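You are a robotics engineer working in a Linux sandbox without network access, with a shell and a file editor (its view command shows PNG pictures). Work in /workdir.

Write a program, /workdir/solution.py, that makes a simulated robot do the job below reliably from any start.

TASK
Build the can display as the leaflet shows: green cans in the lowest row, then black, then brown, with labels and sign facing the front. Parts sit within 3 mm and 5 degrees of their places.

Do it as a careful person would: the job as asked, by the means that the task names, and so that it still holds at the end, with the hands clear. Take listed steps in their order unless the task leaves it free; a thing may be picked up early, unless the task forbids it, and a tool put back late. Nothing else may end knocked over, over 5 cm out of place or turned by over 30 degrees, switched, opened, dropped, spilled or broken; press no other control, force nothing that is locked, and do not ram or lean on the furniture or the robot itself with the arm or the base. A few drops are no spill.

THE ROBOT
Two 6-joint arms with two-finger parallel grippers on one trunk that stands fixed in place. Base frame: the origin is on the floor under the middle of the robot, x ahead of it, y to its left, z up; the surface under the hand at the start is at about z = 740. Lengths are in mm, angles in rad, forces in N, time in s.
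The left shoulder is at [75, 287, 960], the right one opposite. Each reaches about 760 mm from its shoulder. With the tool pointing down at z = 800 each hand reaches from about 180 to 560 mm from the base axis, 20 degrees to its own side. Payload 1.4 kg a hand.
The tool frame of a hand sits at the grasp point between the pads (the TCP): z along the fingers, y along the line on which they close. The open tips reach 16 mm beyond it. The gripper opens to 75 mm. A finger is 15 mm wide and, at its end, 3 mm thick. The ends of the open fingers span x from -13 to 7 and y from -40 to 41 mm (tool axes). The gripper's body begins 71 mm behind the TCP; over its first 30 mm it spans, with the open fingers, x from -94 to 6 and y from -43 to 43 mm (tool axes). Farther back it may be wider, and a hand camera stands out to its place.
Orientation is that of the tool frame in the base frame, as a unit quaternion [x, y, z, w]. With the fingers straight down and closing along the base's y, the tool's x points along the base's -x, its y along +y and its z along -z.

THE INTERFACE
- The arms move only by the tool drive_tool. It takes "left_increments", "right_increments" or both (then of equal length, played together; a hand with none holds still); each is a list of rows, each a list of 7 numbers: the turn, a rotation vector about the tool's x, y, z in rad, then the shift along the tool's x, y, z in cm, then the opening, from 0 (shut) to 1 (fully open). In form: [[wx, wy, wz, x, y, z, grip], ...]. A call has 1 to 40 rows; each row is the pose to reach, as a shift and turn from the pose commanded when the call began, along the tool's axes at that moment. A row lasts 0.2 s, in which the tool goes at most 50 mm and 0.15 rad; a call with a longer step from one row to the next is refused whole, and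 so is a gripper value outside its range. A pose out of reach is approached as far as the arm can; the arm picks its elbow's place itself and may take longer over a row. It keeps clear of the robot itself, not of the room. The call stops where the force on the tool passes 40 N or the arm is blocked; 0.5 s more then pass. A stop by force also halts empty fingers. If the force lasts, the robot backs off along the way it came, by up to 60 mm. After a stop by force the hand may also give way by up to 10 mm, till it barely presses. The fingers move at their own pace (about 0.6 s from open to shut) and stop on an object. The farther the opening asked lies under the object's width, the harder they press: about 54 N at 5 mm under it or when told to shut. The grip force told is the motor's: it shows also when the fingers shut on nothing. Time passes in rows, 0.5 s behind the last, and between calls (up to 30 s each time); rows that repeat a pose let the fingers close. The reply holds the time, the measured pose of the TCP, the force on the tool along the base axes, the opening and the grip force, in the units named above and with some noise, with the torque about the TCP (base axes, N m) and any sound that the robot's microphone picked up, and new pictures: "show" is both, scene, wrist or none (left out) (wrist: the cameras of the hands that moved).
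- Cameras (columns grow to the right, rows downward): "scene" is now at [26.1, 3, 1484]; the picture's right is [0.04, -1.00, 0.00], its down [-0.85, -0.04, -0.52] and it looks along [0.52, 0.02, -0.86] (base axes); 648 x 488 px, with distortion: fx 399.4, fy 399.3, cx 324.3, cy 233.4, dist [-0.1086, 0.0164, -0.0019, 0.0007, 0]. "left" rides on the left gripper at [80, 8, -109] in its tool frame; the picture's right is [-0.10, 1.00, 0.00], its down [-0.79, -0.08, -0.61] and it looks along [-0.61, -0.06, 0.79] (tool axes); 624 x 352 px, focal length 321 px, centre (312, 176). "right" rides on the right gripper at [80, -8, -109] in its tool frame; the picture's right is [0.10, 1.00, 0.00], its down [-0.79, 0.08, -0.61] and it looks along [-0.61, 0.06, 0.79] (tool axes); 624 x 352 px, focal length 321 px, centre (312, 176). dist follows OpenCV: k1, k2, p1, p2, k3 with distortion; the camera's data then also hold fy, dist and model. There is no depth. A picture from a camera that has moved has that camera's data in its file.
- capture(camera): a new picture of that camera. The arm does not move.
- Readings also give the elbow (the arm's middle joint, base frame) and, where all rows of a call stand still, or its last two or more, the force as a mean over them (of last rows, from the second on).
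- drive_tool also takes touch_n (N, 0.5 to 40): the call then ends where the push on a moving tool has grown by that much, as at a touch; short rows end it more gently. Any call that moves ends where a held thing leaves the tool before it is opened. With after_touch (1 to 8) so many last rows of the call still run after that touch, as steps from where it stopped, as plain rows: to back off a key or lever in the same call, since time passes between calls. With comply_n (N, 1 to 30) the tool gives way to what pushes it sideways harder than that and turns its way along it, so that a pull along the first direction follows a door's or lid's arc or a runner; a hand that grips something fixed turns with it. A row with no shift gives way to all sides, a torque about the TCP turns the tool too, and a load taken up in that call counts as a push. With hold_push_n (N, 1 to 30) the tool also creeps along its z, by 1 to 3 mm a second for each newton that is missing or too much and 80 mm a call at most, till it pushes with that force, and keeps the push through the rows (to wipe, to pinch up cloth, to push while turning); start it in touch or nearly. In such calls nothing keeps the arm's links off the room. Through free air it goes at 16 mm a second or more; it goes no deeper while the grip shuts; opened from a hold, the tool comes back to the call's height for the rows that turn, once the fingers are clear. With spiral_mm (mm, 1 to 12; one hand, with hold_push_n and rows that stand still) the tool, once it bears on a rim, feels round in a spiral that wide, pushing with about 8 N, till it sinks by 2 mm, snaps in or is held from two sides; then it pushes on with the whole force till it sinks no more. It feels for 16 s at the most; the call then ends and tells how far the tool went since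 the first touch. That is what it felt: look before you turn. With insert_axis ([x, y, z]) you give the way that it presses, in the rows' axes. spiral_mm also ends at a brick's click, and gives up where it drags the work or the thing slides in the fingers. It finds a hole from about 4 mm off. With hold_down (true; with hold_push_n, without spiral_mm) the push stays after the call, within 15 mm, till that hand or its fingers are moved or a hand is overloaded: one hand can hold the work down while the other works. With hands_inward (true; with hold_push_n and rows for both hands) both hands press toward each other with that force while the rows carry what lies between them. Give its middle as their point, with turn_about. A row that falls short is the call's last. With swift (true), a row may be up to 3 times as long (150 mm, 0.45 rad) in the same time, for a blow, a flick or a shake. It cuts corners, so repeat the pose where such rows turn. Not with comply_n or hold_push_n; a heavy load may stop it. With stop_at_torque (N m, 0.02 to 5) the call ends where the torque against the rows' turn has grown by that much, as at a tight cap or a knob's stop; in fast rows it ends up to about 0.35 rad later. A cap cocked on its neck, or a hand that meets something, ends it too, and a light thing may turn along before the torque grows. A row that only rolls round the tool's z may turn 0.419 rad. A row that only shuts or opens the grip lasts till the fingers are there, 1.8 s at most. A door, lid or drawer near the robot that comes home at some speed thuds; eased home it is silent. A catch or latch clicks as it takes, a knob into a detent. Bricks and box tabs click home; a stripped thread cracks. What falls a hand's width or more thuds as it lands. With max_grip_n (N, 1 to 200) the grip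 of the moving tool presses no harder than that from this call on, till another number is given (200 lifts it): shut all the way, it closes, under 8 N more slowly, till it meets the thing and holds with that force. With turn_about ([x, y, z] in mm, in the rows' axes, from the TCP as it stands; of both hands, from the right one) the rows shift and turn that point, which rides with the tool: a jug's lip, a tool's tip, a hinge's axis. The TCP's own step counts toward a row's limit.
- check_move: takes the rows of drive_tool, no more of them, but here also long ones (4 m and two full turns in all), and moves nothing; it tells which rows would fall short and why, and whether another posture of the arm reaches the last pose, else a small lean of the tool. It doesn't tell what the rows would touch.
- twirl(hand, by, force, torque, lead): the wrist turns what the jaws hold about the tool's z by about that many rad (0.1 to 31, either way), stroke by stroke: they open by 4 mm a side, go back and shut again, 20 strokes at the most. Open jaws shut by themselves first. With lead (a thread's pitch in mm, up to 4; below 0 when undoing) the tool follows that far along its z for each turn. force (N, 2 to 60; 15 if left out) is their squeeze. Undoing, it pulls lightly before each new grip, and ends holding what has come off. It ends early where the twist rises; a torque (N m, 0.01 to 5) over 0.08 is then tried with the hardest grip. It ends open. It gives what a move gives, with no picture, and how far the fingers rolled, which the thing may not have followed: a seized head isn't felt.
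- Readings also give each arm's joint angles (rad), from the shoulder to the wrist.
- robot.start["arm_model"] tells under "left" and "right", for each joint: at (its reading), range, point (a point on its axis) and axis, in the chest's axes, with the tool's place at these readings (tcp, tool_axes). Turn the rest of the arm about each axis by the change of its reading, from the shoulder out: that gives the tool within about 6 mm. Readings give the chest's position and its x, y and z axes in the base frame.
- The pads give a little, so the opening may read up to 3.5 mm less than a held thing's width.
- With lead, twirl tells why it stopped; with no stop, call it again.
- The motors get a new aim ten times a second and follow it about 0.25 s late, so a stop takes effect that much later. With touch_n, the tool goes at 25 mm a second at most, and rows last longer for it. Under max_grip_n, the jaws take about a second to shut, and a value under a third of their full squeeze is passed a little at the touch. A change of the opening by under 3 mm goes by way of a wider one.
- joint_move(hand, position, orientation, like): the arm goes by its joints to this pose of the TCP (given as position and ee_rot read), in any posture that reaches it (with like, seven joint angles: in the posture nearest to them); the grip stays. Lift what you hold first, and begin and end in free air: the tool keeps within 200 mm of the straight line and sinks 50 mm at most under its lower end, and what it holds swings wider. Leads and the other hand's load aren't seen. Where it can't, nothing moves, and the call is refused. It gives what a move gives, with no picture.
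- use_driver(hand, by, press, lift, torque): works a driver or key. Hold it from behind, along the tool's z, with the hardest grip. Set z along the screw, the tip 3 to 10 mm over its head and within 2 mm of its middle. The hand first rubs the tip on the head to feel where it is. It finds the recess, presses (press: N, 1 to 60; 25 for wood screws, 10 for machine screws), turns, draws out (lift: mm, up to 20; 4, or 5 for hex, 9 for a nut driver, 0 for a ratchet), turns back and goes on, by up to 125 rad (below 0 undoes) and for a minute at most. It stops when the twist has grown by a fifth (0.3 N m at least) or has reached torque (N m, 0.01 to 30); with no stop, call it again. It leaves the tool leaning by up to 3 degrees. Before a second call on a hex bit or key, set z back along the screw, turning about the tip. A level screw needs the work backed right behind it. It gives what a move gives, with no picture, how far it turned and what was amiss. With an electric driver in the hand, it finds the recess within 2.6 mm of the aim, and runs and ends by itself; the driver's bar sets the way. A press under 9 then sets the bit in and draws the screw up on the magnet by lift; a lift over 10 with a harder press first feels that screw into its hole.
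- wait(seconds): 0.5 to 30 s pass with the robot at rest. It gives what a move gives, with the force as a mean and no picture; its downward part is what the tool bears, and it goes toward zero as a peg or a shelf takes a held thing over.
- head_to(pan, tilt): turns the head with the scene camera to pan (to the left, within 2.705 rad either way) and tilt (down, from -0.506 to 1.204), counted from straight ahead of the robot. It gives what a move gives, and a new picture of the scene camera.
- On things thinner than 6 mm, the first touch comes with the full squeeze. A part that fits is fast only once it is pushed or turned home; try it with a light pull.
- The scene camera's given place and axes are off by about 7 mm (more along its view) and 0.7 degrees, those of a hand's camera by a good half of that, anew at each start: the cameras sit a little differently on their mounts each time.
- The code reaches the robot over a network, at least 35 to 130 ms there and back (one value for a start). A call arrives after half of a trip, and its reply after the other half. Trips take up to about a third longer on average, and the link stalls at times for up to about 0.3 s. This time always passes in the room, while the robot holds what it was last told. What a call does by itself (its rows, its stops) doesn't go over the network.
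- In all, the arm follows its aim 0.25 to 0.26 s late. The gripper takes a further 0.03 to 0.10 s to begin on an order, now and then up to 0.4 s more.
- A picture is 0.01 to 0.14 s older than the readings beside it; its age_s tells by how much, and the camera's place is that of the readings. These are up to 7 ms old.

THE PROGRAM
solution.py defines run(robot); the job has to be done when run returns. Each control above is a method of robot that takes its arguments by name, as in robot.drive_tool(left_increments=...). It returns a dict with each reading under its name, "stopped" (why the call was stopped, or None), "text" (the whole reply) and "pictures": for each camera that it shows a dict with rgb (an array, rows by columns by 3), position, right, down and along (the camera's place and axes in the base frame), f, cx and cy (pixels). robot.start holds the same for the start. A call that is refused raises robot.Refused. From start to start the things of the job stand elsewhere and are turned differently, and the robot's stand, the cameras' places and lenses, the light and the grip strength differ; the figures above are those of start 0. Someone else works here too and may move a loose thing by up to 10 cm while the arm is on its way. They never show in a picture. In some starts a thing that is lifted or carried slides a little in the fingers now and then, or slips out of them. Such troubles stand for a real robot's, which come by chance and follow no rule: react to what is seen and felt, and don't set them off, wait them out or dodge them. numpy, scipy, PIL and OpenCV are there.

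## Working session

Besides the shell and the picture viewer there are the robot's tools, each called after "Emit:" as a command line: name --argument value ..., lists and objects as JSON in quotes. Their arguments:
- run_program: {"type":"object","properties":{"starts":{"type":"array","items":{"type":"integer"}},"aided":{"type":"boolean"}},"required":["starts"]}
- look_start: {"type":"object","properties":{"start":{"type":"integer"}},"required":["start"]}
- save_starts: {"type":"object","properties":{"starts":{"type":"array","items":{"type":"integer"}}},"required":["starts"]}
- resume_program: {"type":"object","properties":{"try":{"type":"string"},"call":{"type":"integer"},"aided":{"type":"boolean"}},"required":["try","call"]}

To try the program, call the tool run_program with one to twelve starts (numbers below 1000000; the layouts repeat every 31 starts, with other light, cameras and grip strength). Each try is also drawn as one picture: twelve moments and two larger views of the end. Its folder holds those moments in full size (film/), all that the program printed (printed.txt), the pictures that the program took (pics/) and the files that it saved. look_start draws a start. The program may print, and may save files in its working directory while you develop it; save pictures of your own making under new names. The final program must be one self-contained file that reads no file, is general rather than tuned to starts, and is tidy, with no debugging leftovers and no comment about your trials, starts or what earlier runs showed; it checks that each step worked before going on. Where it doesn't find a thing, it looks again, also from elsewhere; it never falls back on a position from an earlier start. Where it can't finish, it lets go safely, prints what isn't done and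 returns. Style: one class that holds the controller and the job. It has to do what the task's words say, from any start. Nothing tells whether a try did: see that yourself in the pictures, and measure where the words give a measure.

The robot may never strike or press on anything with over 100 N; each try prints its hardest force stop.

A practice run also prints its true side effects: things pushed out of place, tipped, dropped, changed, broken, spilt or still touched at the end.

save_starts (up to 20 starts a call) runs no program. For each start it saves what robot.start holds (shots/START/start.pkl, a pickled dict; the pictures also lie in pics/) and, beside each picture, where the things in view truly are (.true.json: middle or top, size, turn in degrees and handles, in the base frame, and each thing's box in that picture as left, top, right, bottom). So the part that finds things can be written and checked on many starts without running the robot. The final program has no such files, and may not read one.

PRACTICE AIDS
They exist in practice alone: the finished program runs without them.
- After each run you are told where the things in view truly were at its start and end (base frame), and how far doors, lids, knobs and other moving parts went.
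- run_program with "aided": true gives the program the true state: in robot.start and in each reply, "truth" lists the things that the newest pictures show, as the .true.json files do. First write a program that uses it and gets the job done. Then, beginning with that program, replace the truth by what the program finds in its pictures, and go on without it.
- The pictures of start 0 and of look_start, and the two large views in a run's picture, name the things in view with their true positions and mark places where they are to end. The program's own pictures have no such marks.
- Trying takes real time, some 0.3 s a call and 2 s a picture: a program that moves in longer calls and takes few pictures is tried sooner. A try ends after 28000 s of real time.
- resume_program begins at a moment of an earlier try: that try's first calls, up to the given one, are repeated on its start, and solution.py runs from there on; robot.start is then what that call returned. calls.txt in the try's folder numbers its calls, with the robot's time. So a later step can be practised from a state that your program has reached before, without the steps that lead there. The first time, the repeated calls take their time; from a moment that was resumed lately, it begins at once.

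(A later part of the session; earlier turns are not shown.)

```bash
cd /workdir; wc -l src/*; cat src/h_job.py
```

```text
   109 src/a_geo.py
   115 src/b_arm.py
   215 src/c_shapes.py
   108 src/c_work.py
   244 src/d_vision.py
    96 src/d_words.py
   463 src/e_est.py
   303 src/f_move.py
   176 src/g_plan.py
   567 src/h_job.py
     4 src/z_run.py
  2400 total

    # ---- finding the parts

    def overview(self):
        """Finds the room and the parts from the head. Tells whether the base and its sides are among them."""
        for pan, tilt in ((0.0, 1.02), (-0.35, 1.0), (0.35, 1.0), (0.0, 1.02)):
            self.turn_head(pan, tilt)
            view = self.overhead()
            self.discover(view)
            if pan == 0 and len(self.of_kind('base', 'side')) == 3:
                self.map_room(view)
                self.base, = self.of_kind('base')
                for place in self.places:
                    place.parent = self.base
                self.backdrop = self.look(self.head).image
                return True
        return False

    def survey(self, hand, *kinds):
        """Looks at parts through a hand's camera, which also calibrates the arm. Tells whether all are found."""
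        self.forget_strays()
        found = self.known(*kinds)
        points = self.points_of(found) if found else np.array([(450.0, 330 * hand.side, TABLE)])
        self.park(self.other(hand))
        if len(found) < sum(STOCK[kind] for kind in kinds):
            self.discover(self.peek(hand, points + self.random.normal(0, (90, 90, 0))) or self.look(self.head))
            return False
        self.peek(hand, points, count=2)
        for part in found:
            if part.shape.marks is not None and (hand is self.left or part is not self.base):
                self.find_front(part)
        return True

    def forget_strays(self):
        """Takes cans and shelves for lost once they have twice not been where they should."""
        for part in self.loose('can', 'long row', 'short row'):
            part.lost = part.misses >= 2

    def turn_head(self, pan, tilt):
        self.take_readings(self.robot.head_to(pan=pan, tilt=tilt))
        self.loosen(self.head, spread(1.0, 0.2))

    def map_room(self, view):
        """Notes the table's edges, the wall, the leaflet, the other goods and the panels' rest."""
        room, camera = self.room, self.where(view)
        room.parent, room.pose = Record(parent=None, pose=view.pose, slot=view.slot), inverse(camera)
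        room.front, room.left, leaflet = find_room(view, camera)
        goods = min([self.where(can)[Y, 3] for can in self.of_kind('can')], default=-470.0)
        room.solids = solids_of([((-400, room.left + 10, 0), (1200, 1200, 2000)),
                                 ((150, -1000, 0), (900, goods - 46, TABLE + 28)),
                                 ((150, -1000, 0), (900, goods - 85, TABLE + 110))], shift())
        if leaflet is not None:
            room.solids += solids_of([((0, -LEAFLET_HALF, 0), (160, LEAFLET_HALF, LEAFLET_HEIGHT))], leaflet)
        panels = self.of_kind('side', 'sign')
        middle = min((self.where(side) for side in self.of_kind('side')), key=lambda t: t[Y, 3])
        room.rest = solids_of([((-90, -60, 0), (90, 60, 20))], flat(*middle[:2, 3], yaw_of(middle)))
        for panel in panels:
            panel.home = self.where(panel)
            self.loosen(panel, spread((15, 1, 0), (0, 0, 0.5)))

    def points_of(self, parts):
        return np.vstack([apply(self.where(part), part.shape.hull[::3]) for part in parts])

    def find_front(self, part):
        """Looks at a part from one side and the other till its print has told which way it faces."""
        for attempt in range(6):
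            if abs(part.top) > SURE_OF_TOP and (part.front > SURE_OF_FRONT or self.overturned(part)):
                return
            t = self.where(part) @ spin(Z, np.pi * (attempt % 2))
            hand = self.hands[(attempt // 2 + int(t[Y, 3] - 200 * t[Y, Y] < 0)) % 2]
            self.park(self.other(hand))
            if part.shape.round:
                self.peek(hand, self.points_of([part]), unit(self.where(part)[:3, 3] - hand.arm.root) * (-1, -1, 0))
            else:
                self.peek(hand, apply(t, part.shape.marks), -t[:3, Y])

    def overturned(self, part):
        return part.top < 0 or tilt_of(self.where(part)) > TOPPLED

    def refind(self, view, part, reach):
        """Looks for a part that stands elsewhere than it did, within so many mm. Tells whether it was found."""
        near = self.where(part)[:2, 3]
        low, high = np.maximum(near - reach, (150, -650)), np.minimum(near + reach, (820, 650))
        for fit in self.search(view, part.shape, REST_FLOOR if part.shape.pale else TABLE, low, high, 1, part):
            if fit.share > (0.68 if part.fallen else 0.58):
                gap = yaw_of(self.where(part)) - yaw_of(fit.place)
                turn = spin(Z, (gap - wrap(gap, np.pi)) * part.shape.symmetric)
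                self.put(part, None, fit.place @ turn, self.standing_doubt(part.shape, 5, 3))
                self.take_up(part)
                fit = self.fit_part(view, part)
                if fit and fit.good:
                    self.take_fit(view, part, fit)
                    self.read_print(view, part)
                return True
        return False

    def take_up(self, part):
        """Keeps track again of a part that has moved, and trusts less what was read on it."""
        part.lost, part.misses, part.label = False, 0, 0 * part.label
        part.front *= 0.3 * part.shape.symmetric
        part.tones = [(green, brown, 0.3 * worth) for green, brown, worth in part.tones]

    def lose(self, part):
        """Takes a part to have fallen, any way up."""
        part.lost = part.fallen = True
        part.front, part.top = 0.0, 0.1 if part.shape.round else FREE

    def check_room(self):
        """Looks from the head for loose parts that have fallen or that someone has moved."""
        for part in self.parts:
            if part.lost:
                self.locate(part)
        view = self.look(self.head)
        missed = [self.parts[number] for number in view.missed if self.parts[number].parent is None]
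        for part in [part for part in missed if not self.refind(view, part, 130) and part.misses > 1]:
            self.locate(part)
        return view

    def overhead(self):
        """The head's view with both arms out of the way."""
        for hand in self.hands:
            self.park(hand)
        return self.look(self.head)

    def close_up(self, part, t):
        """The nearer hand's view of the room that a part takes at t, if it can get one."""
        hand = self.left if t[Y, 3] > 0 else self.right
        self.park(self.other(hand))
        return self.peek(hand, apply(t, part.shape.hull[::3]))

    def locate(self, part):
        """Makes sure where a part is, looking from one place after another and ever farther round."""
        for attempt in range(2 * part.lost if part.fallen else 6):
            view = self.close_up(part, self.where(part)) if attempt % 3 else self.overhead()
            if view and (part.number in view.seen or self.refind(view, part, 130 if attempt < 3 else 700)):
                return
        if part is self.base or not self.recover(part):
            raise RuntimeError(f'a {part.shape.kind} is not to be found')

    def recover(self, part):
        """Looks for a part that may have fallen: the head gives hints, and a hand looks closer at each."""
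        self.lose(part)
        overhead, last, hints, best = self.overhead(), self.where(part), [], (0.58, None)
        for t in self.fallen_poses([overhead], part, last, 250 if part.shape.round else 130):
            if all(norm(apply(t - other, part.shape.middle)) > 50 for other, _ in hints):
                hints.append((t, 50))
        for hint, reach in hints[:3] + [(shift(*self.random.normal(0, (50, 50, 0))) @ last, 130)]:
            close = self.close_up(part, hint)
            if close:
                best = max(best, self.find_fallen(overhead, close, part, hint, reach), key=lambda entry: entry[0])
                part.pose = last
            if best[0] > 0.75:
                break
        if best[1] is not None:
            self.suppose(part, best[1])
            self.take_up(part)
            self.close_up(part, best[1])
        return not part.lost

    # ---- handling one part

    def reach_for(self, hand, part, grasp):
        """Brings the open fingers round a part, guided by the hand's camera, and shuts them on it."""
        grasps, planned = GRASPS[part.shape.kind], self.where(part)
        tool = grasps.tools[grasp]
        self.park(self.other(hand))
        self.set_grip(hand, grasps.openings[grasp])
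        self.travel(hand, backed(planned @ tool))
        for _ in range(2):
            view = self.look(hand)
            if part.number not in view.seen and not self.refind(view, part, 130):
                self.locate(part)
                raise RuntimeError(f'a {part.shape.kind} was not where it had been')
            moved = offset(planned @ tool, self.where(part) @ tool)
            if norm(moved[:3]) > 30 or norm(moved[3:]) > 12 * RAD:
                raise RuntimeError(f'a {part.shape.kind} was not as it had been')
            above = backed(self.where(part) @ tool)
            if norm(offset(self.where(hand), above)[:3]) < 5:
                break
            self.glide(hand, [above])
            self.line_up(hand, above, shift(), PINCH_WEIGHTS)
        self.glide(hand, [backed(self.where(part) @ tool, 19)], 12)
        if part is self.base:
            self.enter_slot(hand, tool)
        deeper = 6 if part.shape.pale and grasps.widths[grasp] > 15 else min(self.setbacks, 3)
        self.glide(hand, [shift(z=-deeper) @ self.where(part) @ tool], 6, free=False)
        self.drive(hand, [hand.aim] * 3, [0.0] * 3)
        hand.width = hand.opening
        if not -5 < hand.opening - grasps.widths[grasp] < 3.5:
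            self.set_grip(hand, grasps.openings[grasp])
            self.glide(hand, [backed(self.where(hand))], 12)
            self.loosen(part, self.standing_doubt(part.shape, 5, 4))
            raise RuntimeError(f'the fingers shut to {hand.width:.0f} mm, not on the {part.shape.kind}')

    def enter_slot(self, hand, pinch):
        """Lowers the tip of one finger into a slot of the base."""
        rim = shift(z=PINCH_DEPTH) @ pinch @ shift(y=self.random.uniform(-1, 1) * min(0.5 * self.setbacks, 1.8))
        for _ in range(2):
            self.look(hand)
            touch, sink = self.line_up(hand, self.where(self.base) @ rim, shift(z=TIP), PINCH_WEIGHTS, 6)
        self.follow(hand, [touch, touch + 5 * sink], free=False)

    def pick(self, hand, part, grasp, lift=LIFT):
        self.reach_for(hand, part, grasp)
        tool, meant = self.relation(part, hand)[0], GRASPS[part.shape.kind].tools[grasp]
        across = unit(tool[:3, Y] * (1, 1, 0)) if part.shape.round and abs(meant[Z, Y]) < 0.5 else meant[:3, Y]
        centring = (meant - tool)[:3, 3] @ across * EY, np.cross(tool[:3, Y], across) @ tool[:3, :3]
        self.put(part, hand, inverse(tool @ nudge(np.concatenate(centring))), spread(0.6, 0.7))
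        hand.held, part.label = part, 0.3 * part.label
        if self.in_groove(part):
            part.home = self.relation(self.room, part)[0]
        self.rise(hand, lift)
        self.watch(hand)

    def in_groove(self, part):
        t = self.relation(self.room, part)[0]
        return part.shape.pale and abs(offset(part.home, t)[Y]) < 20 and tilt_of(t) < 15 * RAD

    def rise(self, hand, height):
        """Lifts the hand straight up, and again if what it holds has kept it back."""
        goal = shift(z=height) @ self.where(hand)
        for _ in range(4):
            self.glide(hand, [goal], 6)
            if self.where(hand)[Z, 3] > goal[Z, 3] - 4:
                break

    def check_hold(self, hand):
        if hand.held is not None and hand.opening < hand.width - 3:
            self.attach(hand.held, None)
            self.lose(hand.held)
            hand.held = None
            self.set_grip(hand, min(hand.width + 10, FULL_OPENING))
        if hand.held is None:
            raise RuntimeError(f'a part slipped out of the {hand.name} hand')

    def watch(self, hand, *cameras):
        """Checks that a part is still in the fingers and sees how it sits there, first through these cameras."""
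        self.check_hold(hand)
        part = hand.held
        for mm, degrees in ((1.0, 1.2), (7.0, 10.0)):
            slip = adjoint(inverse(part.pose)) * spread((mm, 0.1, mm), (degrees / 10, degrees, degrees / 10))
            self.covariance[np.ix_(part.slot, part.slot)] += slip @ slip.T
            views = [self.look(camera) for camera in (*cameras, hand)]
            shares = [share for view in views for other, share in view.odd if other is part]
            if part.number not in views[0].missed and any([part.number in view.seen for view in views] + [max(shares, default=0) > 0.7]):
                break

    def let_go(self, hand):
        """Opens the fingers and draws the hand back."""
        part = hand.held
        self.attach(part, None)
        self.loosen(part, spread(2.0, 2.0))
        hand.held, part.label = None, 0.1 * part.label
        self.set_grip(hand, min(hand.width + (13 if part.shape.round else 22), FULL_OPENING))
        self.glide(hand, [backed(self.where(hand))], 12)

    def set_down(self, hand, spot):
        part = hand.held
        self.travel(hand, shift(z=LIFT) @ spot @ inverse(part.pose))
        self.watch(hand)
        self.glide(hand, [shift(z=z) @ spot @ inverse(part.pose) for z in (6, -2)], 5, free=False)
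        self.let_go(hand)
        if tilt_of(spot) < TOPPLED:
            self.lay_flat(part, 0.3)
        self.look(hand)

    def shunt(self, part, spot):
        """Takes a part to another spot on the table."""
        cost, hand, grasp, _ = self.plan(part, [spot], for_good=False)
        if np.isinf(cost):
            raise RuntimeError(f'a {part.shape.kind} cannot be moved aside')
        sliding = self.in_groove(part)
        self.pick(hand, part, grasp, 2.0 if sliding else LIFT)
        if sliding:
            self.glide(hand, [shift(z=z) @ spot @ inverse(part.pose) for z in (2, -1)], free=False)
            self.let_go(hand)
            self.look(hand)
        else:
            self.set_down(hand, spot)

    def miss(self, part, place):
        """How far a part's underside is beside and above its place (mm), and how far it faces aside (degrees)."""
        t = inverse(place.pose) @ self.relation(place.parent, part)[0]
        feet = part.shape.hull[part.shape.hull[:, Z] < 0.5]
        off = apply(t @ spin(Z, -yaw_of(t)) if part.shape.round else t, feet) - feet
        return norm(off[:, :2]).max(), off[:, Z].max(), abs(yaw_of(t)) / RAD

    def tools_at(self, hand, place, poses):
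        """The poses of the tool that put the held part at these poses, seen from a place."""
        return self.where(place.parent) @ place.pose @ poses @ inverse(hand.held.pose)

    def work_in(self, hand, place, stray):
        """One try at the way into a place, watched by the other hand. Tells whether the part went home."""
        part, way, other = hand.held, WAYS_IN[place.kind], self.other(hand)
        for _ in range(2):
            self.watch(hand, other)
            toe = part.pose @ shift(*way.toe)
            touch, sink = self.line_up(hand, self.tools_at(hand, place, stray @ way.touch), toe, way.weights, way.hover)
        for phase in way.phases:
            stops = self.joints_for(hand, self.tools_at(hand, place, phase.poses))[0]
            pushes = phase.pushes @ (self.where(place.parent) @ place.pose)[:3, :3].T
            if phase is way.phases[0]:
                stops, pushes = np.vstack([[touch + way.dive * sink] * 2, stops[1:]]), np.vstack([NONE, pushes])
            self.press(hand, stops, pushes, apply(part.pose, way.toe))
            self.loosen(self.base, spread((0.2, 0.2, 0), (0, 0, 0.05)))
            self.watch(hand, other)
            if apply(inverse(place.pose) @ self.relation(place.parent, part)[0], way.toe)[Z] > phase.under:
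                return False
        beside, above, _ = self.miss(part, place)
        return beside < 5 and above < way.phases[-1].under

    def insert(self, hand, place):
        """Works the held part into its place, and tries again while it does not go home."""
        over, posted = over_place(place.kind), False
        for attempt in range(TRIES):
            try:
                if attempt:
                    self.rise(hand, max((self.tools_at(hand, place, over) - self.where(hand))[Z, 3], 0))
                if posted:
                    self.glide(hand, [self.tools_at(hand, place, over)])
                else:
                    self.park(self.other(hand))
                    self.travel(hand, self.tools_at(hand, place, over))
                    self.take_post(self.other(hand), hand.held)
                posted = attempt % 4 < 3
                if self.work_in(hand, place, shift(*self.random.normal(0, min(0.2 * attempt, 1.2), 2))):
                    return
            except RuntimeError as setback:
                print('Setback:', setback)
                posted = False
                self.check_hold(hand)
        raise RuntimeError(f'the {place.name} did not go in')

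    # ---- the job

    def drag(self, hand, grasp, way):
        """Slides the pinched base along a way, watching how it turns in the fingers.

        The soft arm is asked for the table's friction and for what it falls behind on top.
        """
        base = self.base
        pinch, poses = self.relation(base, hand)[0], np.array([self.where(base), *way])
        steps = np.array([(*(b - a)[:2, 3], wrap(yaw_of(b) - yaw_of(a)) * BASE_GYRATION) for a, b in zip(poses, poses[1:])])
        poses, rub = poses[1:], -BASE_DRAG * unit(steps)
        forces = rub * (1, 1, 0)
        moments = rub * EZ * BASE_GYRATION + np.cross((poses - poses @ pinch)[:, :3, 3], forces) * EZ
        slip, behind = shift(), np.zeros(6)
        self.attach(base, hand)
        try:
            for first in [*range(0, len(way), 3), len(way) - 1]:
                rows = slice(first, first + 3)
                path = self.joints_for(hand, poses[rows] @ slip @ pinch)[0]
                self.drive(hand, self.aims_for(hand, path, np.c_[forces, moments][rows]) + behind)
                behind = np.clip(behind + 0.5 * (path[-1] - self.true_joints(hand)), -0.2, 0.2)
                play = adjoint(shift(*pinch[:3, 3])) * spread((0.5, 2, 1), (1, 1, 3))
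                self.covariance[np.ix_(base.slot, base.slot)] += play @ play.T
                seen = base.number in self.look(hand).seen
                self.lay_flat(base, 0.7)
                t = self.relation(base, hand)[0] @ inverse(pinch)
                slip = flat(*t[:2, 3], yaw_of(t), 0)
                astray = norm(self.where(base)[:3, 3] - poses[rows][-1, :3, 3])
                if not seen or astray > 25 or abs(yaw_of(slip)) > 16 * RAD or hand.opening < hand.width - 3:
                    break
        finally:
            self.attach(base, None)
            self.set_grip(hand, GRASPS['base'].openings[grasp])
            self.glide(hand, [shift(z=HOVER) @ self.where(hand)], 12)
            t = self.where(base)
            self.put(base, None, flat(*t[:2, 3], yaw_of(t)), self.standing_doubt(base.shape, 6, 2.5))
        self.look(hand)

    def lay_flat(self, part, within):
        t = self.where(part)
        self.pin(None, part, flat(*t[:2, 3], yaw_of(t)), spread((FREE, FREE, within), (within, within, FREE)))

    def set_base(self):
        """One step towards a base that stands near and faces the robot. Tells whether it does."""
        if self.base.number not in self.check_room().seen:
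            self.locate(self.base)
        options = []
        for margin, penalty in ((24, 0), (14, 0.8), (7, 3), (2, 6)):
            ways, end = self.base_ways(margin)
            if end is None:
                raise RuntimeError('there is no room for the base')
            miss = offset(end, self.where(self.base))
            if abs(miss[X]) < 25 and abs(miss[Y]) < 17 and abs(miss[5]) < 2.5 * RAD:
                return True
            for way in ways:
                grown = self.base.shape.boxes + np.outer((-1, 1), (0.7 * margin,) * 3)
                zone = [solid for t in way[::-1] for solid in solids_of(grown, t)]
                options.append((len(self.in_zone(zone)) + len(way) / 25 + penalty, way, zone))
        for _, way, zone in sorted(options, key=lambda option: option[0]):
            moves = self.plan_clearing(zone + self.solids([self.base]))
            if moves is None:
                continue
            for part, spot in moves:
                self.shunt(part, spot)
            hand, grasp, count = self.plan_stroke(way)
            if count:
                self.reach_for(hand, self.base, grasp)
                self.drag(hand, grasp, way[:count])
                return False
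        raise RuntimeError('the base cannot be turned')

    def fill(self, place):
        """One step towards a filled place. Tells whether it is filled."""
        self.check_room()
        parts = [part for part in self.loose(place.kind) if place.colour is None or self.colour_of(part) == place.colour]
        if not parts:
            raise RuntimeError(f'no part is left for the {place.name}')
        goal = self.where(self.base) @ place.pose
        goals = [goal, goal @ spin(Z, np.pi)] if place.kind.endswith('row') else [goal]
        parts.sort(key=lambda part: (not part.fallen, norm(self.where(part)[:3, 3] - goal[:3, 3])))
        if place.kind == 'side' or parts[0].fallen or norm(self.where(parts[0])[:3, 3] - goal[:3, 3]) < 35:
            parts = parts[:1]
        for part in parts if place.kind in ('sign', 'can') else ():
            self.find_front(part)
        if place.kind == 'can' and self.overturned(parts[0]):
            self.stand_up(parts[0])
            return False
        plans = [(*self.plan(part, goals, for_good=True), part) for part in parts]
        cost, hand, grasp, end, part = min(plans, key=lambda plan: plan[0])
        if cost > GOOD_PLAN:
            spots = [(*self.find_spot(other, self.display_zone(), goals), other) for other in parts]
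            detour, spot, other = min(spots, key=lambda entry: entry[0])
            if detour < 2 * cost - GOOD_PLAN:
                self.shunt(other, spot)
                return False
        if np.isinf(cost):
            self.make_way(parts)
            return False
        self.pick(hand, part, grasp)
        self.turn_belief(part, inverse(end) @ goal)
        self.insert(hand, place)
        self.let_go(hand)
        return self.accept(part, place, hand)

    def stand_up(self, can):
        """One step towards a fallen can that stands on its foot. If need be it is laid down more handily first."""
        for lying in (can.top < 0, can.top >= 0):
            spot = self.find_spot(can, self.display_zone(), lying=lying)[1]
            if spot is not None:
                return self.shunt(can, spot)
        self.make_way([can])

    def display_zone(self):
        return solids_of([((-160, -200, 0), (160, 140, 200))], self.where(self.base))

    def make_way(self, parts):
        """Moves aside what keeps the hand from one of these parts."""
        for part in parts:
            zone = self.zone_for(part)
            for other in self.in_zone(zone) if zone else ():
                spot = None if other is part else self.find_spot(other, zone + self.display_zone())[1]
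                if spot is not None:
                    return self.shunt(other, spot)
        raise RuntimeError(f'no {parts[0].shape.kind} is within reach')

    def accept(self, part, place, hand):
        """Takes a part to be in its place if the cameras show that it is."""
        seen = self.look(self.other(hand)).seen + self.look(hand).seen
        for attempt in range(3):
            if attempt:
                self.loosen(part, spread(1.5, 2.0) * attempt)
                view = self.peek(hand, self.points_of([part]))
                seen = view.seen if view else []
            if part.number in seen and self.sits(part, place):
                place.part, part.place = part, place
                self.attach(part, self.base)
                play = spread((0.6, 0.6, 0.4), (0.4, 0.4, FREE if part.shape.round else 0.3))
                self.pin(self.base, part, place.pose, play)
                return True
        return False

    def sits(self, part, place, spare=0.0):
        beside, above, turn = self.miss(part, place)
        right = place.colour is None or (self.colour_of(part) == place.colour and part.top > 0)
        return right and beside < 3.5 + spare and above < 3.0 + spare / 2 and turn < 3.2 + spare

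    def inspect(self):
        """Looks over the sign and the cans, which the rest carries, and gives up those that are not right."""
        doubted = [place for place in self.places if place.kind in ('sign', 'can')]
        for hand in (*self.hands, *self.hands):
            for place in doubted:
                self.loosen(place.part, spread(1.0, 1.0))
            self.park(self.other(hand))
            points = self.points_of([place.part for place in doubted])
            views = [self.peek(hand, points, -self.where(self.base)[:3, Y]) for _ in range(2)]
            seen = [number for view in views if view for number in view.seen]
            doubted = [place for place in doubted if place.part.number not in seen or not self.sits(place.part, place, 1.0)]
            if not doubted:
                return True
        for place in doubted:
            part, place.part = place.part, None
            self.attach(part, None)
            self.loosen(part, spread(2.0, 1.5))
            part.place = None
        return False

    def free_hands(self):
        """Sets down what a hand still holds, where it can be taken again."""
        for hand in self.hands:
            part = hand.held
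            if part is None:
                continue
            self.watch(hand)
            self.rise(hand, LIFT)
            if part.shape.pale and hand.width < 15:
                self.insert(hand, Record(name='panel', kind='side', parent=self.room, pose=part.home))
                self.let_go(hand)
                continue
            self.park(self.other(hand))
            spots = self.free_spots(part, self.display_zone())
            spots = spots[self.joints_for(hand, spots @ inverse(part.pose))[1] > 0.1][:300]
            if not len(spots):
                raise RuntimeError(f'there is no room to set a {part.shape.kind} down')
            above = self.joints_for(hand, shift(z=LIFT) @ spots @ inverse(part.pose))[0]
            self.set_down(hand, spots[self.clearance(hand, above, self.obstacles()).argmax()])

    def stand_down(self, hand):
        """Lowers what a hand holds till it rests on something, lets go and takes the hand out of the way."""
        if hand.held is not None:
            hull = apply(self.where(hand.held), hand.held.shape.hull) - np.arange(400)[:, None, None] * EZ
            gaps = np.minimum(distances(hull, self.obstacles()), hull[..., Z] - TABLE).min(axis=1)
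            self.glide(hand, [shift(z=-np.argmax(gaps < 0)) @ self.where(hand)], 5, free=False)
            self.let_go(hand)
        self.park(hand)
        return True

    def persist(self, step, *arguments):
        """Repeats a step of the job till it tells that it is done."""
        self.setbacks, self.shyness = 0, 0.0
        for _ in range(ATTEMPTS):
            try:
                if step != self.stand_down:
                    self.free_hands()
                if step(*arguments):
                    return
                self.setbacks = 0
            except (RuntimeError, self.robot.Refused) as setback:
                print('Setback:', setback)
                self.setbacks += 1
        raise TimeoutError

    def explore(self):
        self.persist(self.overview)
        for hand, *kinds in ((self.right, 'base'), (self.right, 'side', 'sign'), (self.right, 'can'),
                             (self.left, 'long row', 'short row'), (self.left, 'base')):
            self.persist(self.survey, hand, *kinds)

    def complete(self):
        """Fills the empty places in the leaflet's order. Tells whether the display is right then."""
        for place in self.places:
            if place.part is None:
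                self.persist(self.fill, place)
        return self.inspect()

    def build(self):
        with suppress(TimeoutError):
            self.explore()
            self.persist(self.set_base)
            self.persist(self.complete)
        for hand in sorted(self.hands, key=lambda hand: hand.held is None):
            with suppress(TimeoutError):
                self.persist(self.stand_down, hand)
        missing = [place.name for place in self.places if place.part is None]
        print('Not done: ' + ', '.join(missing) if missing else 'The display is built.')
```

```bash
cd /workdir; cat src/g_plan.py; cat dev/s.sh; ls runs 2>/dev/null | tail -20; ls
```

```text
    # ---- planning: grasps, free spots and the base's way

    def loose(self, *kinds):
        return [part for part in self.of_kind(*kinds) if part.place is None and not part.lost]

    def grasp_costs(self, hand, part, t, among=None, solids=None, placing=False):
        """What each grasp of a part costs with the part at t; infinite if the hand cannot take it."""
        grasps = GRASPS[part.shape.kind]
        costs = np.full(len(grasps.costs), np.inf)
        chosen = np.arange(len(costs)) if among is None else np.flatnonzero(np.isfinite(among))
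        tools = t @ grasps.tools[chosen]
        if placing:
            carried = t @ np.array([[over_place(part.shape.kind)], [WAYS_IN[part.shape.kind].touch], [shift()]]) @ grasps.tools[chosen]
        else:
            carried = [shift(z=LIFT) @ tools]
        joints, leeway = self.joints_for(hand, np.array([tools, backed(tools, HOVER / 2), backed(tools), *carried]))
        leeway = leeway.min(axis=0) - part.shape.round * (np.abs(tools[:, Z, Y]) > 0.2)
        chosen, joints, leeway = chosen[leeway > 0.02], joints[:, leeway > 0.02], leeway[leeway > 0.02]
        if len(chosen):
            opened = np.minimum(grasps.openings, grasps.widths + 12) if placing else grasps.openings
            openings = np.array([opened] * 3 + [grasps.widths] * len(carried))
            centres, radii = arm_balls(self.links(hand, joints), openings[:, chosen])
            gaps = distances(centres, self.obstacles(part) if solids is None else solids)
            own = distances(centres[:3, :, FINGERS:], solids_of(part.shape.boxes, t, part.shape.round))
            gaps[:3, :, FINGERS:] = np.minimum(gaps[:3, :, FINGERS:], own)
            gaps[..., FINGERS:] = np.minimum(gaps, centres[..., Z] - TABLE)[..., FINGERS:] - 3
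            gaps = (gaps - radii).min(axis=(0, 2))
            strain = 0.12 / (leeway + 0.04) + 18 / np.maximum(gaps, 1) + 0.5 * np.abs(joints[0, :, 4] - np.pi / 2) ** 2
            whim = self.random.exponential(0.3 * self.setbacks, len(chosen))
            costs[chosen] = np.where(gaps > 1.5, grasps.costs[chosen] + strain + whim, np.inf)
        return costs

    def plan(self, part, goals, for_good):
        """The cheapest way to take a part straight to one of the goals: (cost, hand, grasp, goal)."""
        best = (np.inf, None, None, None)
        for hand in self.hands:
            here = self.grasp_costs(hand, part, self.where(part))
            if for_good:
                here[GRASPS[part.shape.kind].costs >= WEB_COST] = np.inf
            for goal in goals:
                total = here + self.grasp_costs(hand, part, goal, here, placing=for_good)
                if total.min() < best[0]:
                    best = (total.min(), hand, total.argmin(), goal)
        return best

    def free_spots(self, part, zone, lying=False):
        """Poses where a part would rest clear of the others and of a zone. A panel stays in its groove or lies on the base."""
        here, count = self.where(part), 30000
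        if self.in_groove(part):
            return np.array([self.where(self.room) @ part.home @ shift(x) for x in range(-60, 61, 10)])
        spots = spin(Z, self.random.uniform(-np.pi, np.pi, count))
        if part.shape.pale:
            spots[:, :3, 3] = apply(self.where(self.base), self.random.normal((0, 0, BASE_TOP + 4.5), (30, 30, 0), (count, 3)))
            spots, zone = spots @ spin(X, self.random.choice((-0.5, 0.5), count) * np.pi) @ shift(*-part.shape.middle), []
        else:
            spots[:, :3, 3] = self.random.uniform((240, -480, TABLE), (680, 560, TABLE), (count, 3))
            near = self.random.normal(0, (60, 40, 0.3), (count * 2 // 3, 3)) * self.random.uniform(0.2, 1.5, (count * 2 // 3, 1))
            spots[:len(near), :2, 3] = here[:2, 3] + near[:, :2]
            if not part.shape.round:
                spots[:len(near), :2, :2] = spin(Z, yaw_of(here) + near[:, 2])[:, :2, :2]
        if lying:
            spots = spots @ shift(z=CAN_RADIUS) @ STANDING
        grid = FLOOR_PLAN + 10 * EZ
        others = self.solids([other for other in self.known(*STOCK) if other is not part and other is not self.base])
        space = np.min([distances(grid, others + self.in_room(self.room.rest)) - (26 if part.shape.round else 18),
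                        distances(grid, zone) - 3, distances(grid, self.in_room(self.room.solids)) - 4,
                        apply(inverse(self.where(self.room)), grid)[..., X] - self.room.front - 8], axis=0)
        for point in part.shape.hull:
            spots = spots[space[cells_of(apply(spots, [point])[:, 0])] > 0]
        return spots

    def find_spot(self, part, zone, goals=None, lying=False):
        """A free spot that a part can be taken to, and from which it can go on to a goal if any are given."""
        grasps, start = GRASPS[part.shape.kind], self.where(part)
        here = [self.grasp_costs(hand, part, start) for hand in self.hands]
        there = [np.min([self.grasp_costs(hand, part, goal, placing=True) for goal in goals], axis=0) if goals
                 else np.zeros_like(grasps.costs) for hand in self.hands]
        slanting = np.abs(grasps.tools[:, Z, Z] + 0.7) < 0.1
        there = np.where(slanting if lying or part.top < 0 else grasps.costs < WEB_COST, there, np.inf)
        if np.isinf(here).all() or np.isinf(there).all():
            return np.inf, None
        spots = self.free_spots(part, zone, lying)
        if lying:
            fingers = self.random.choice(grasps.tools[np.isfinite(here).any(axis=0), :3, Z], len(spots))
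            spots = spots @ spin(Z, np.arctan2(-fingers[:, X], -fingers[:, Y]))
        moved = norm(spots[:, :3, 3] - start[:3, 3]) + (0 if part.shape.round else 60) * norm(spots[:, :3, X] - start[:3, X])
        reach = np.min([norm(spots[:, :2, 3] - hand.arm.root[:2]) for hand in self.hands], axis=0)
        effort = (moved + 3 * np.maximum(reach - 450, 0)) / 100
        order = np.argsort(effort + self.random.exponential(0.3, len(spots)))
        solids, found = self.obstacles(part), []
        for i in np.concatenate([order[:20], order[20:400:10], order[400::max(len(order) // (300 if part.fallen else 40), 1)]]):
            costs = [self.grasp_costs(hand, part, spots[i], np.minimum(a, b), solids) for hand, a, b in zip(self.hands, here, there)]
            total = np.min(np.add(here, costs)) + np.min(there + costs) + effort[i]
            if np.isfinite(total):
                found.append((total, spots[i]))
            if len(found) == 8:
                break
        return min(found, key=lambda entry: entry[0], default=(np.inf, None))

    def in_zone(self, zone):
        return [part for part in self.loose('long row', 'short row', 'can')
                if distances(apply(self.where(part), part.shape.hull), zone).min() < 0]

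    def plan_clearing(self, zone):
        """The moves, as (part, spot), that empty a zone, or None."""
        waiting, moves = self.in_zone(zone), []
        real = [(part, part.pose) for part in waiting]
        while waiting:
            found = ((part, self.find_spot(part, zone)[1]) for part in waiting)
            part, spot = next(((part, spot) for part, spot in found if spot is not None), (None, None))
            if part is None:
                break
            part.pose = spot
            waiting.remove(part)
            moves.append((part, spot))
        for part, t in real:
            part.pose = t
        return None if waiting else moves

    def zone_for(self, part):
        """The room that a hand needs to take a part that others hem in."""
        solids, best = self.obstacles(*self.loose('long row', 'short row', 'can')), (np.inf, None)
        for hand in self.hands:
            costs = self.grasp_costs(hand, part, self.where(part), solids=solids)
            for grasp in np.argsort(costs)[:min(30, np.isfinite(costs).sum())]:
                tool = self.where(part) @ GRASPS[part.shape.kind].tools[grasp]
                zone = solids_of([((-45, -48, -70), (10, 48, TIP)), ((55, -30, -150), (118, 30, -88))], tool)
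                best = min(best, (costs[grasp] + 5 * len(self.in_zone(zone)), zone), key=lambda entry: entry[0])
        return best[1]

    def base_ways(self, margin):
        """Ways, as lists of poses, on which the base can slide to its place and face the robot."""
        base = self.base
        fixed = self.obstacles(base, *self.of_kind('long row', 'short row'))
        start = self.where(base)
        (x0, y0), yaw = start[:2, 3], yaw_of(start)

        def gap(poses):
            return distances(apply(np.array(poses), base.shape.hull), fixed).min()

        def rightmost(x, yaws, least):
            return next((y for y in np.arange(BASE_SPOT[Y], 330, 3.0) if gap([flat(x, y, a) for a in yaws]) > least), None)

        near = max(BASE_SPOT[X], apply(self.where(self.room), (self.room.front, 100, TABLE))[X] + 122)
        end, turn = rightmost(near, [FACING], 16), wrap(FACING - yaw)
        ways = []
        for turn in [turn] + [turn - np.sign(turn) * 2 * np.pi] * int(abs(turn) > 2.7):
            for x in near + np.array([0, 40, 80, 120]):
                y = rightmost(x, yaw + turn * np.linspace(0, 1, 25), margin)
                for first in ([], [(x0, y, yaw)], [(x, y0, yaw)]) if None not in (y, end) else ():
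                    stops = np.array([(x0, y0, yaw), *first, (x, y, yaw), (x, y, yaw + turn), (near, end, yaw + turn)])
                    way = [flat(*stop) for a, b in zip(stops, stops[1:])
                           for stop in np.linspace(a, b, int(norm((b - a) * (1, 1, 170)) / 12 + 1.8))[1:]]
                    if way and gap(way) > min(gap([start]) - 2, margin - 3, 12):
                        ways.append(way)
                        break
        return ways, None if end is None else flat(near, end, FACING)

    def plan_stroke(self, way):
        """The hand and grasp that take the base farthest along a way, and how many poses that is."""
        base = self.base
        solids, best = self.obstacles(base) + solids_of(TRUNK[:1], shift(33 + self.shyness)), (-np.inf, None, None, 0)
        for hand in self.hands:
            alive = worst = self.grasp_costs(hand, base, self.where(base), solids=solids)
            last = None
            for count, t in enumerate(way, 1):
                rolls = self.joints_for(hand, t @ GRASPS['base'].tools)[0][:, 5]
                alive = self.grasp_costs(hand, base, t, alive, solids)
                alive[(np.abs(rolls) > 1.85) | (np.abs(rolls - (rolls if last is None else last)) > 1)] = np.inf
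                worst, last = np.maximum(worst, alive), rolls
                if np.isinf(worst).all():
                    break
                merit = count - 2 * worst.min() + 8 * (count == len(way))
                best = max(best, (merit, hand, worst.argmin(), count), key=lambda entry: entry[0])
        return best[1:]
s () { sed 's/  */ /g; s/\.0,/,/g; s/\.0\]/]/g' runs/$1/log.txt | grep -v -E 'TEXT stops so far: [0-9]+, the hardest at [0-9]+ N$' | awk -v a=$2 -v b=$3 '{n=substr($1,2)+0} n>=a&&n<=b' | cut -c1-${4:-190}; }
039_start53
039_start54
039_start56
039_start57
039_start60
039_start61
039_start77
040_start54
041_start100
041_start102
041_start103
041_start105
041_start107
041_start111
041_start117
041_start94
041_start95
041_start97
041_start98
041_start99
__pycache__
dev
pics
runs
shots
solution.py
src
src_bak1
src_bak2
src_bak3
src_bak4
src_bak5
src_bak6
start0
```

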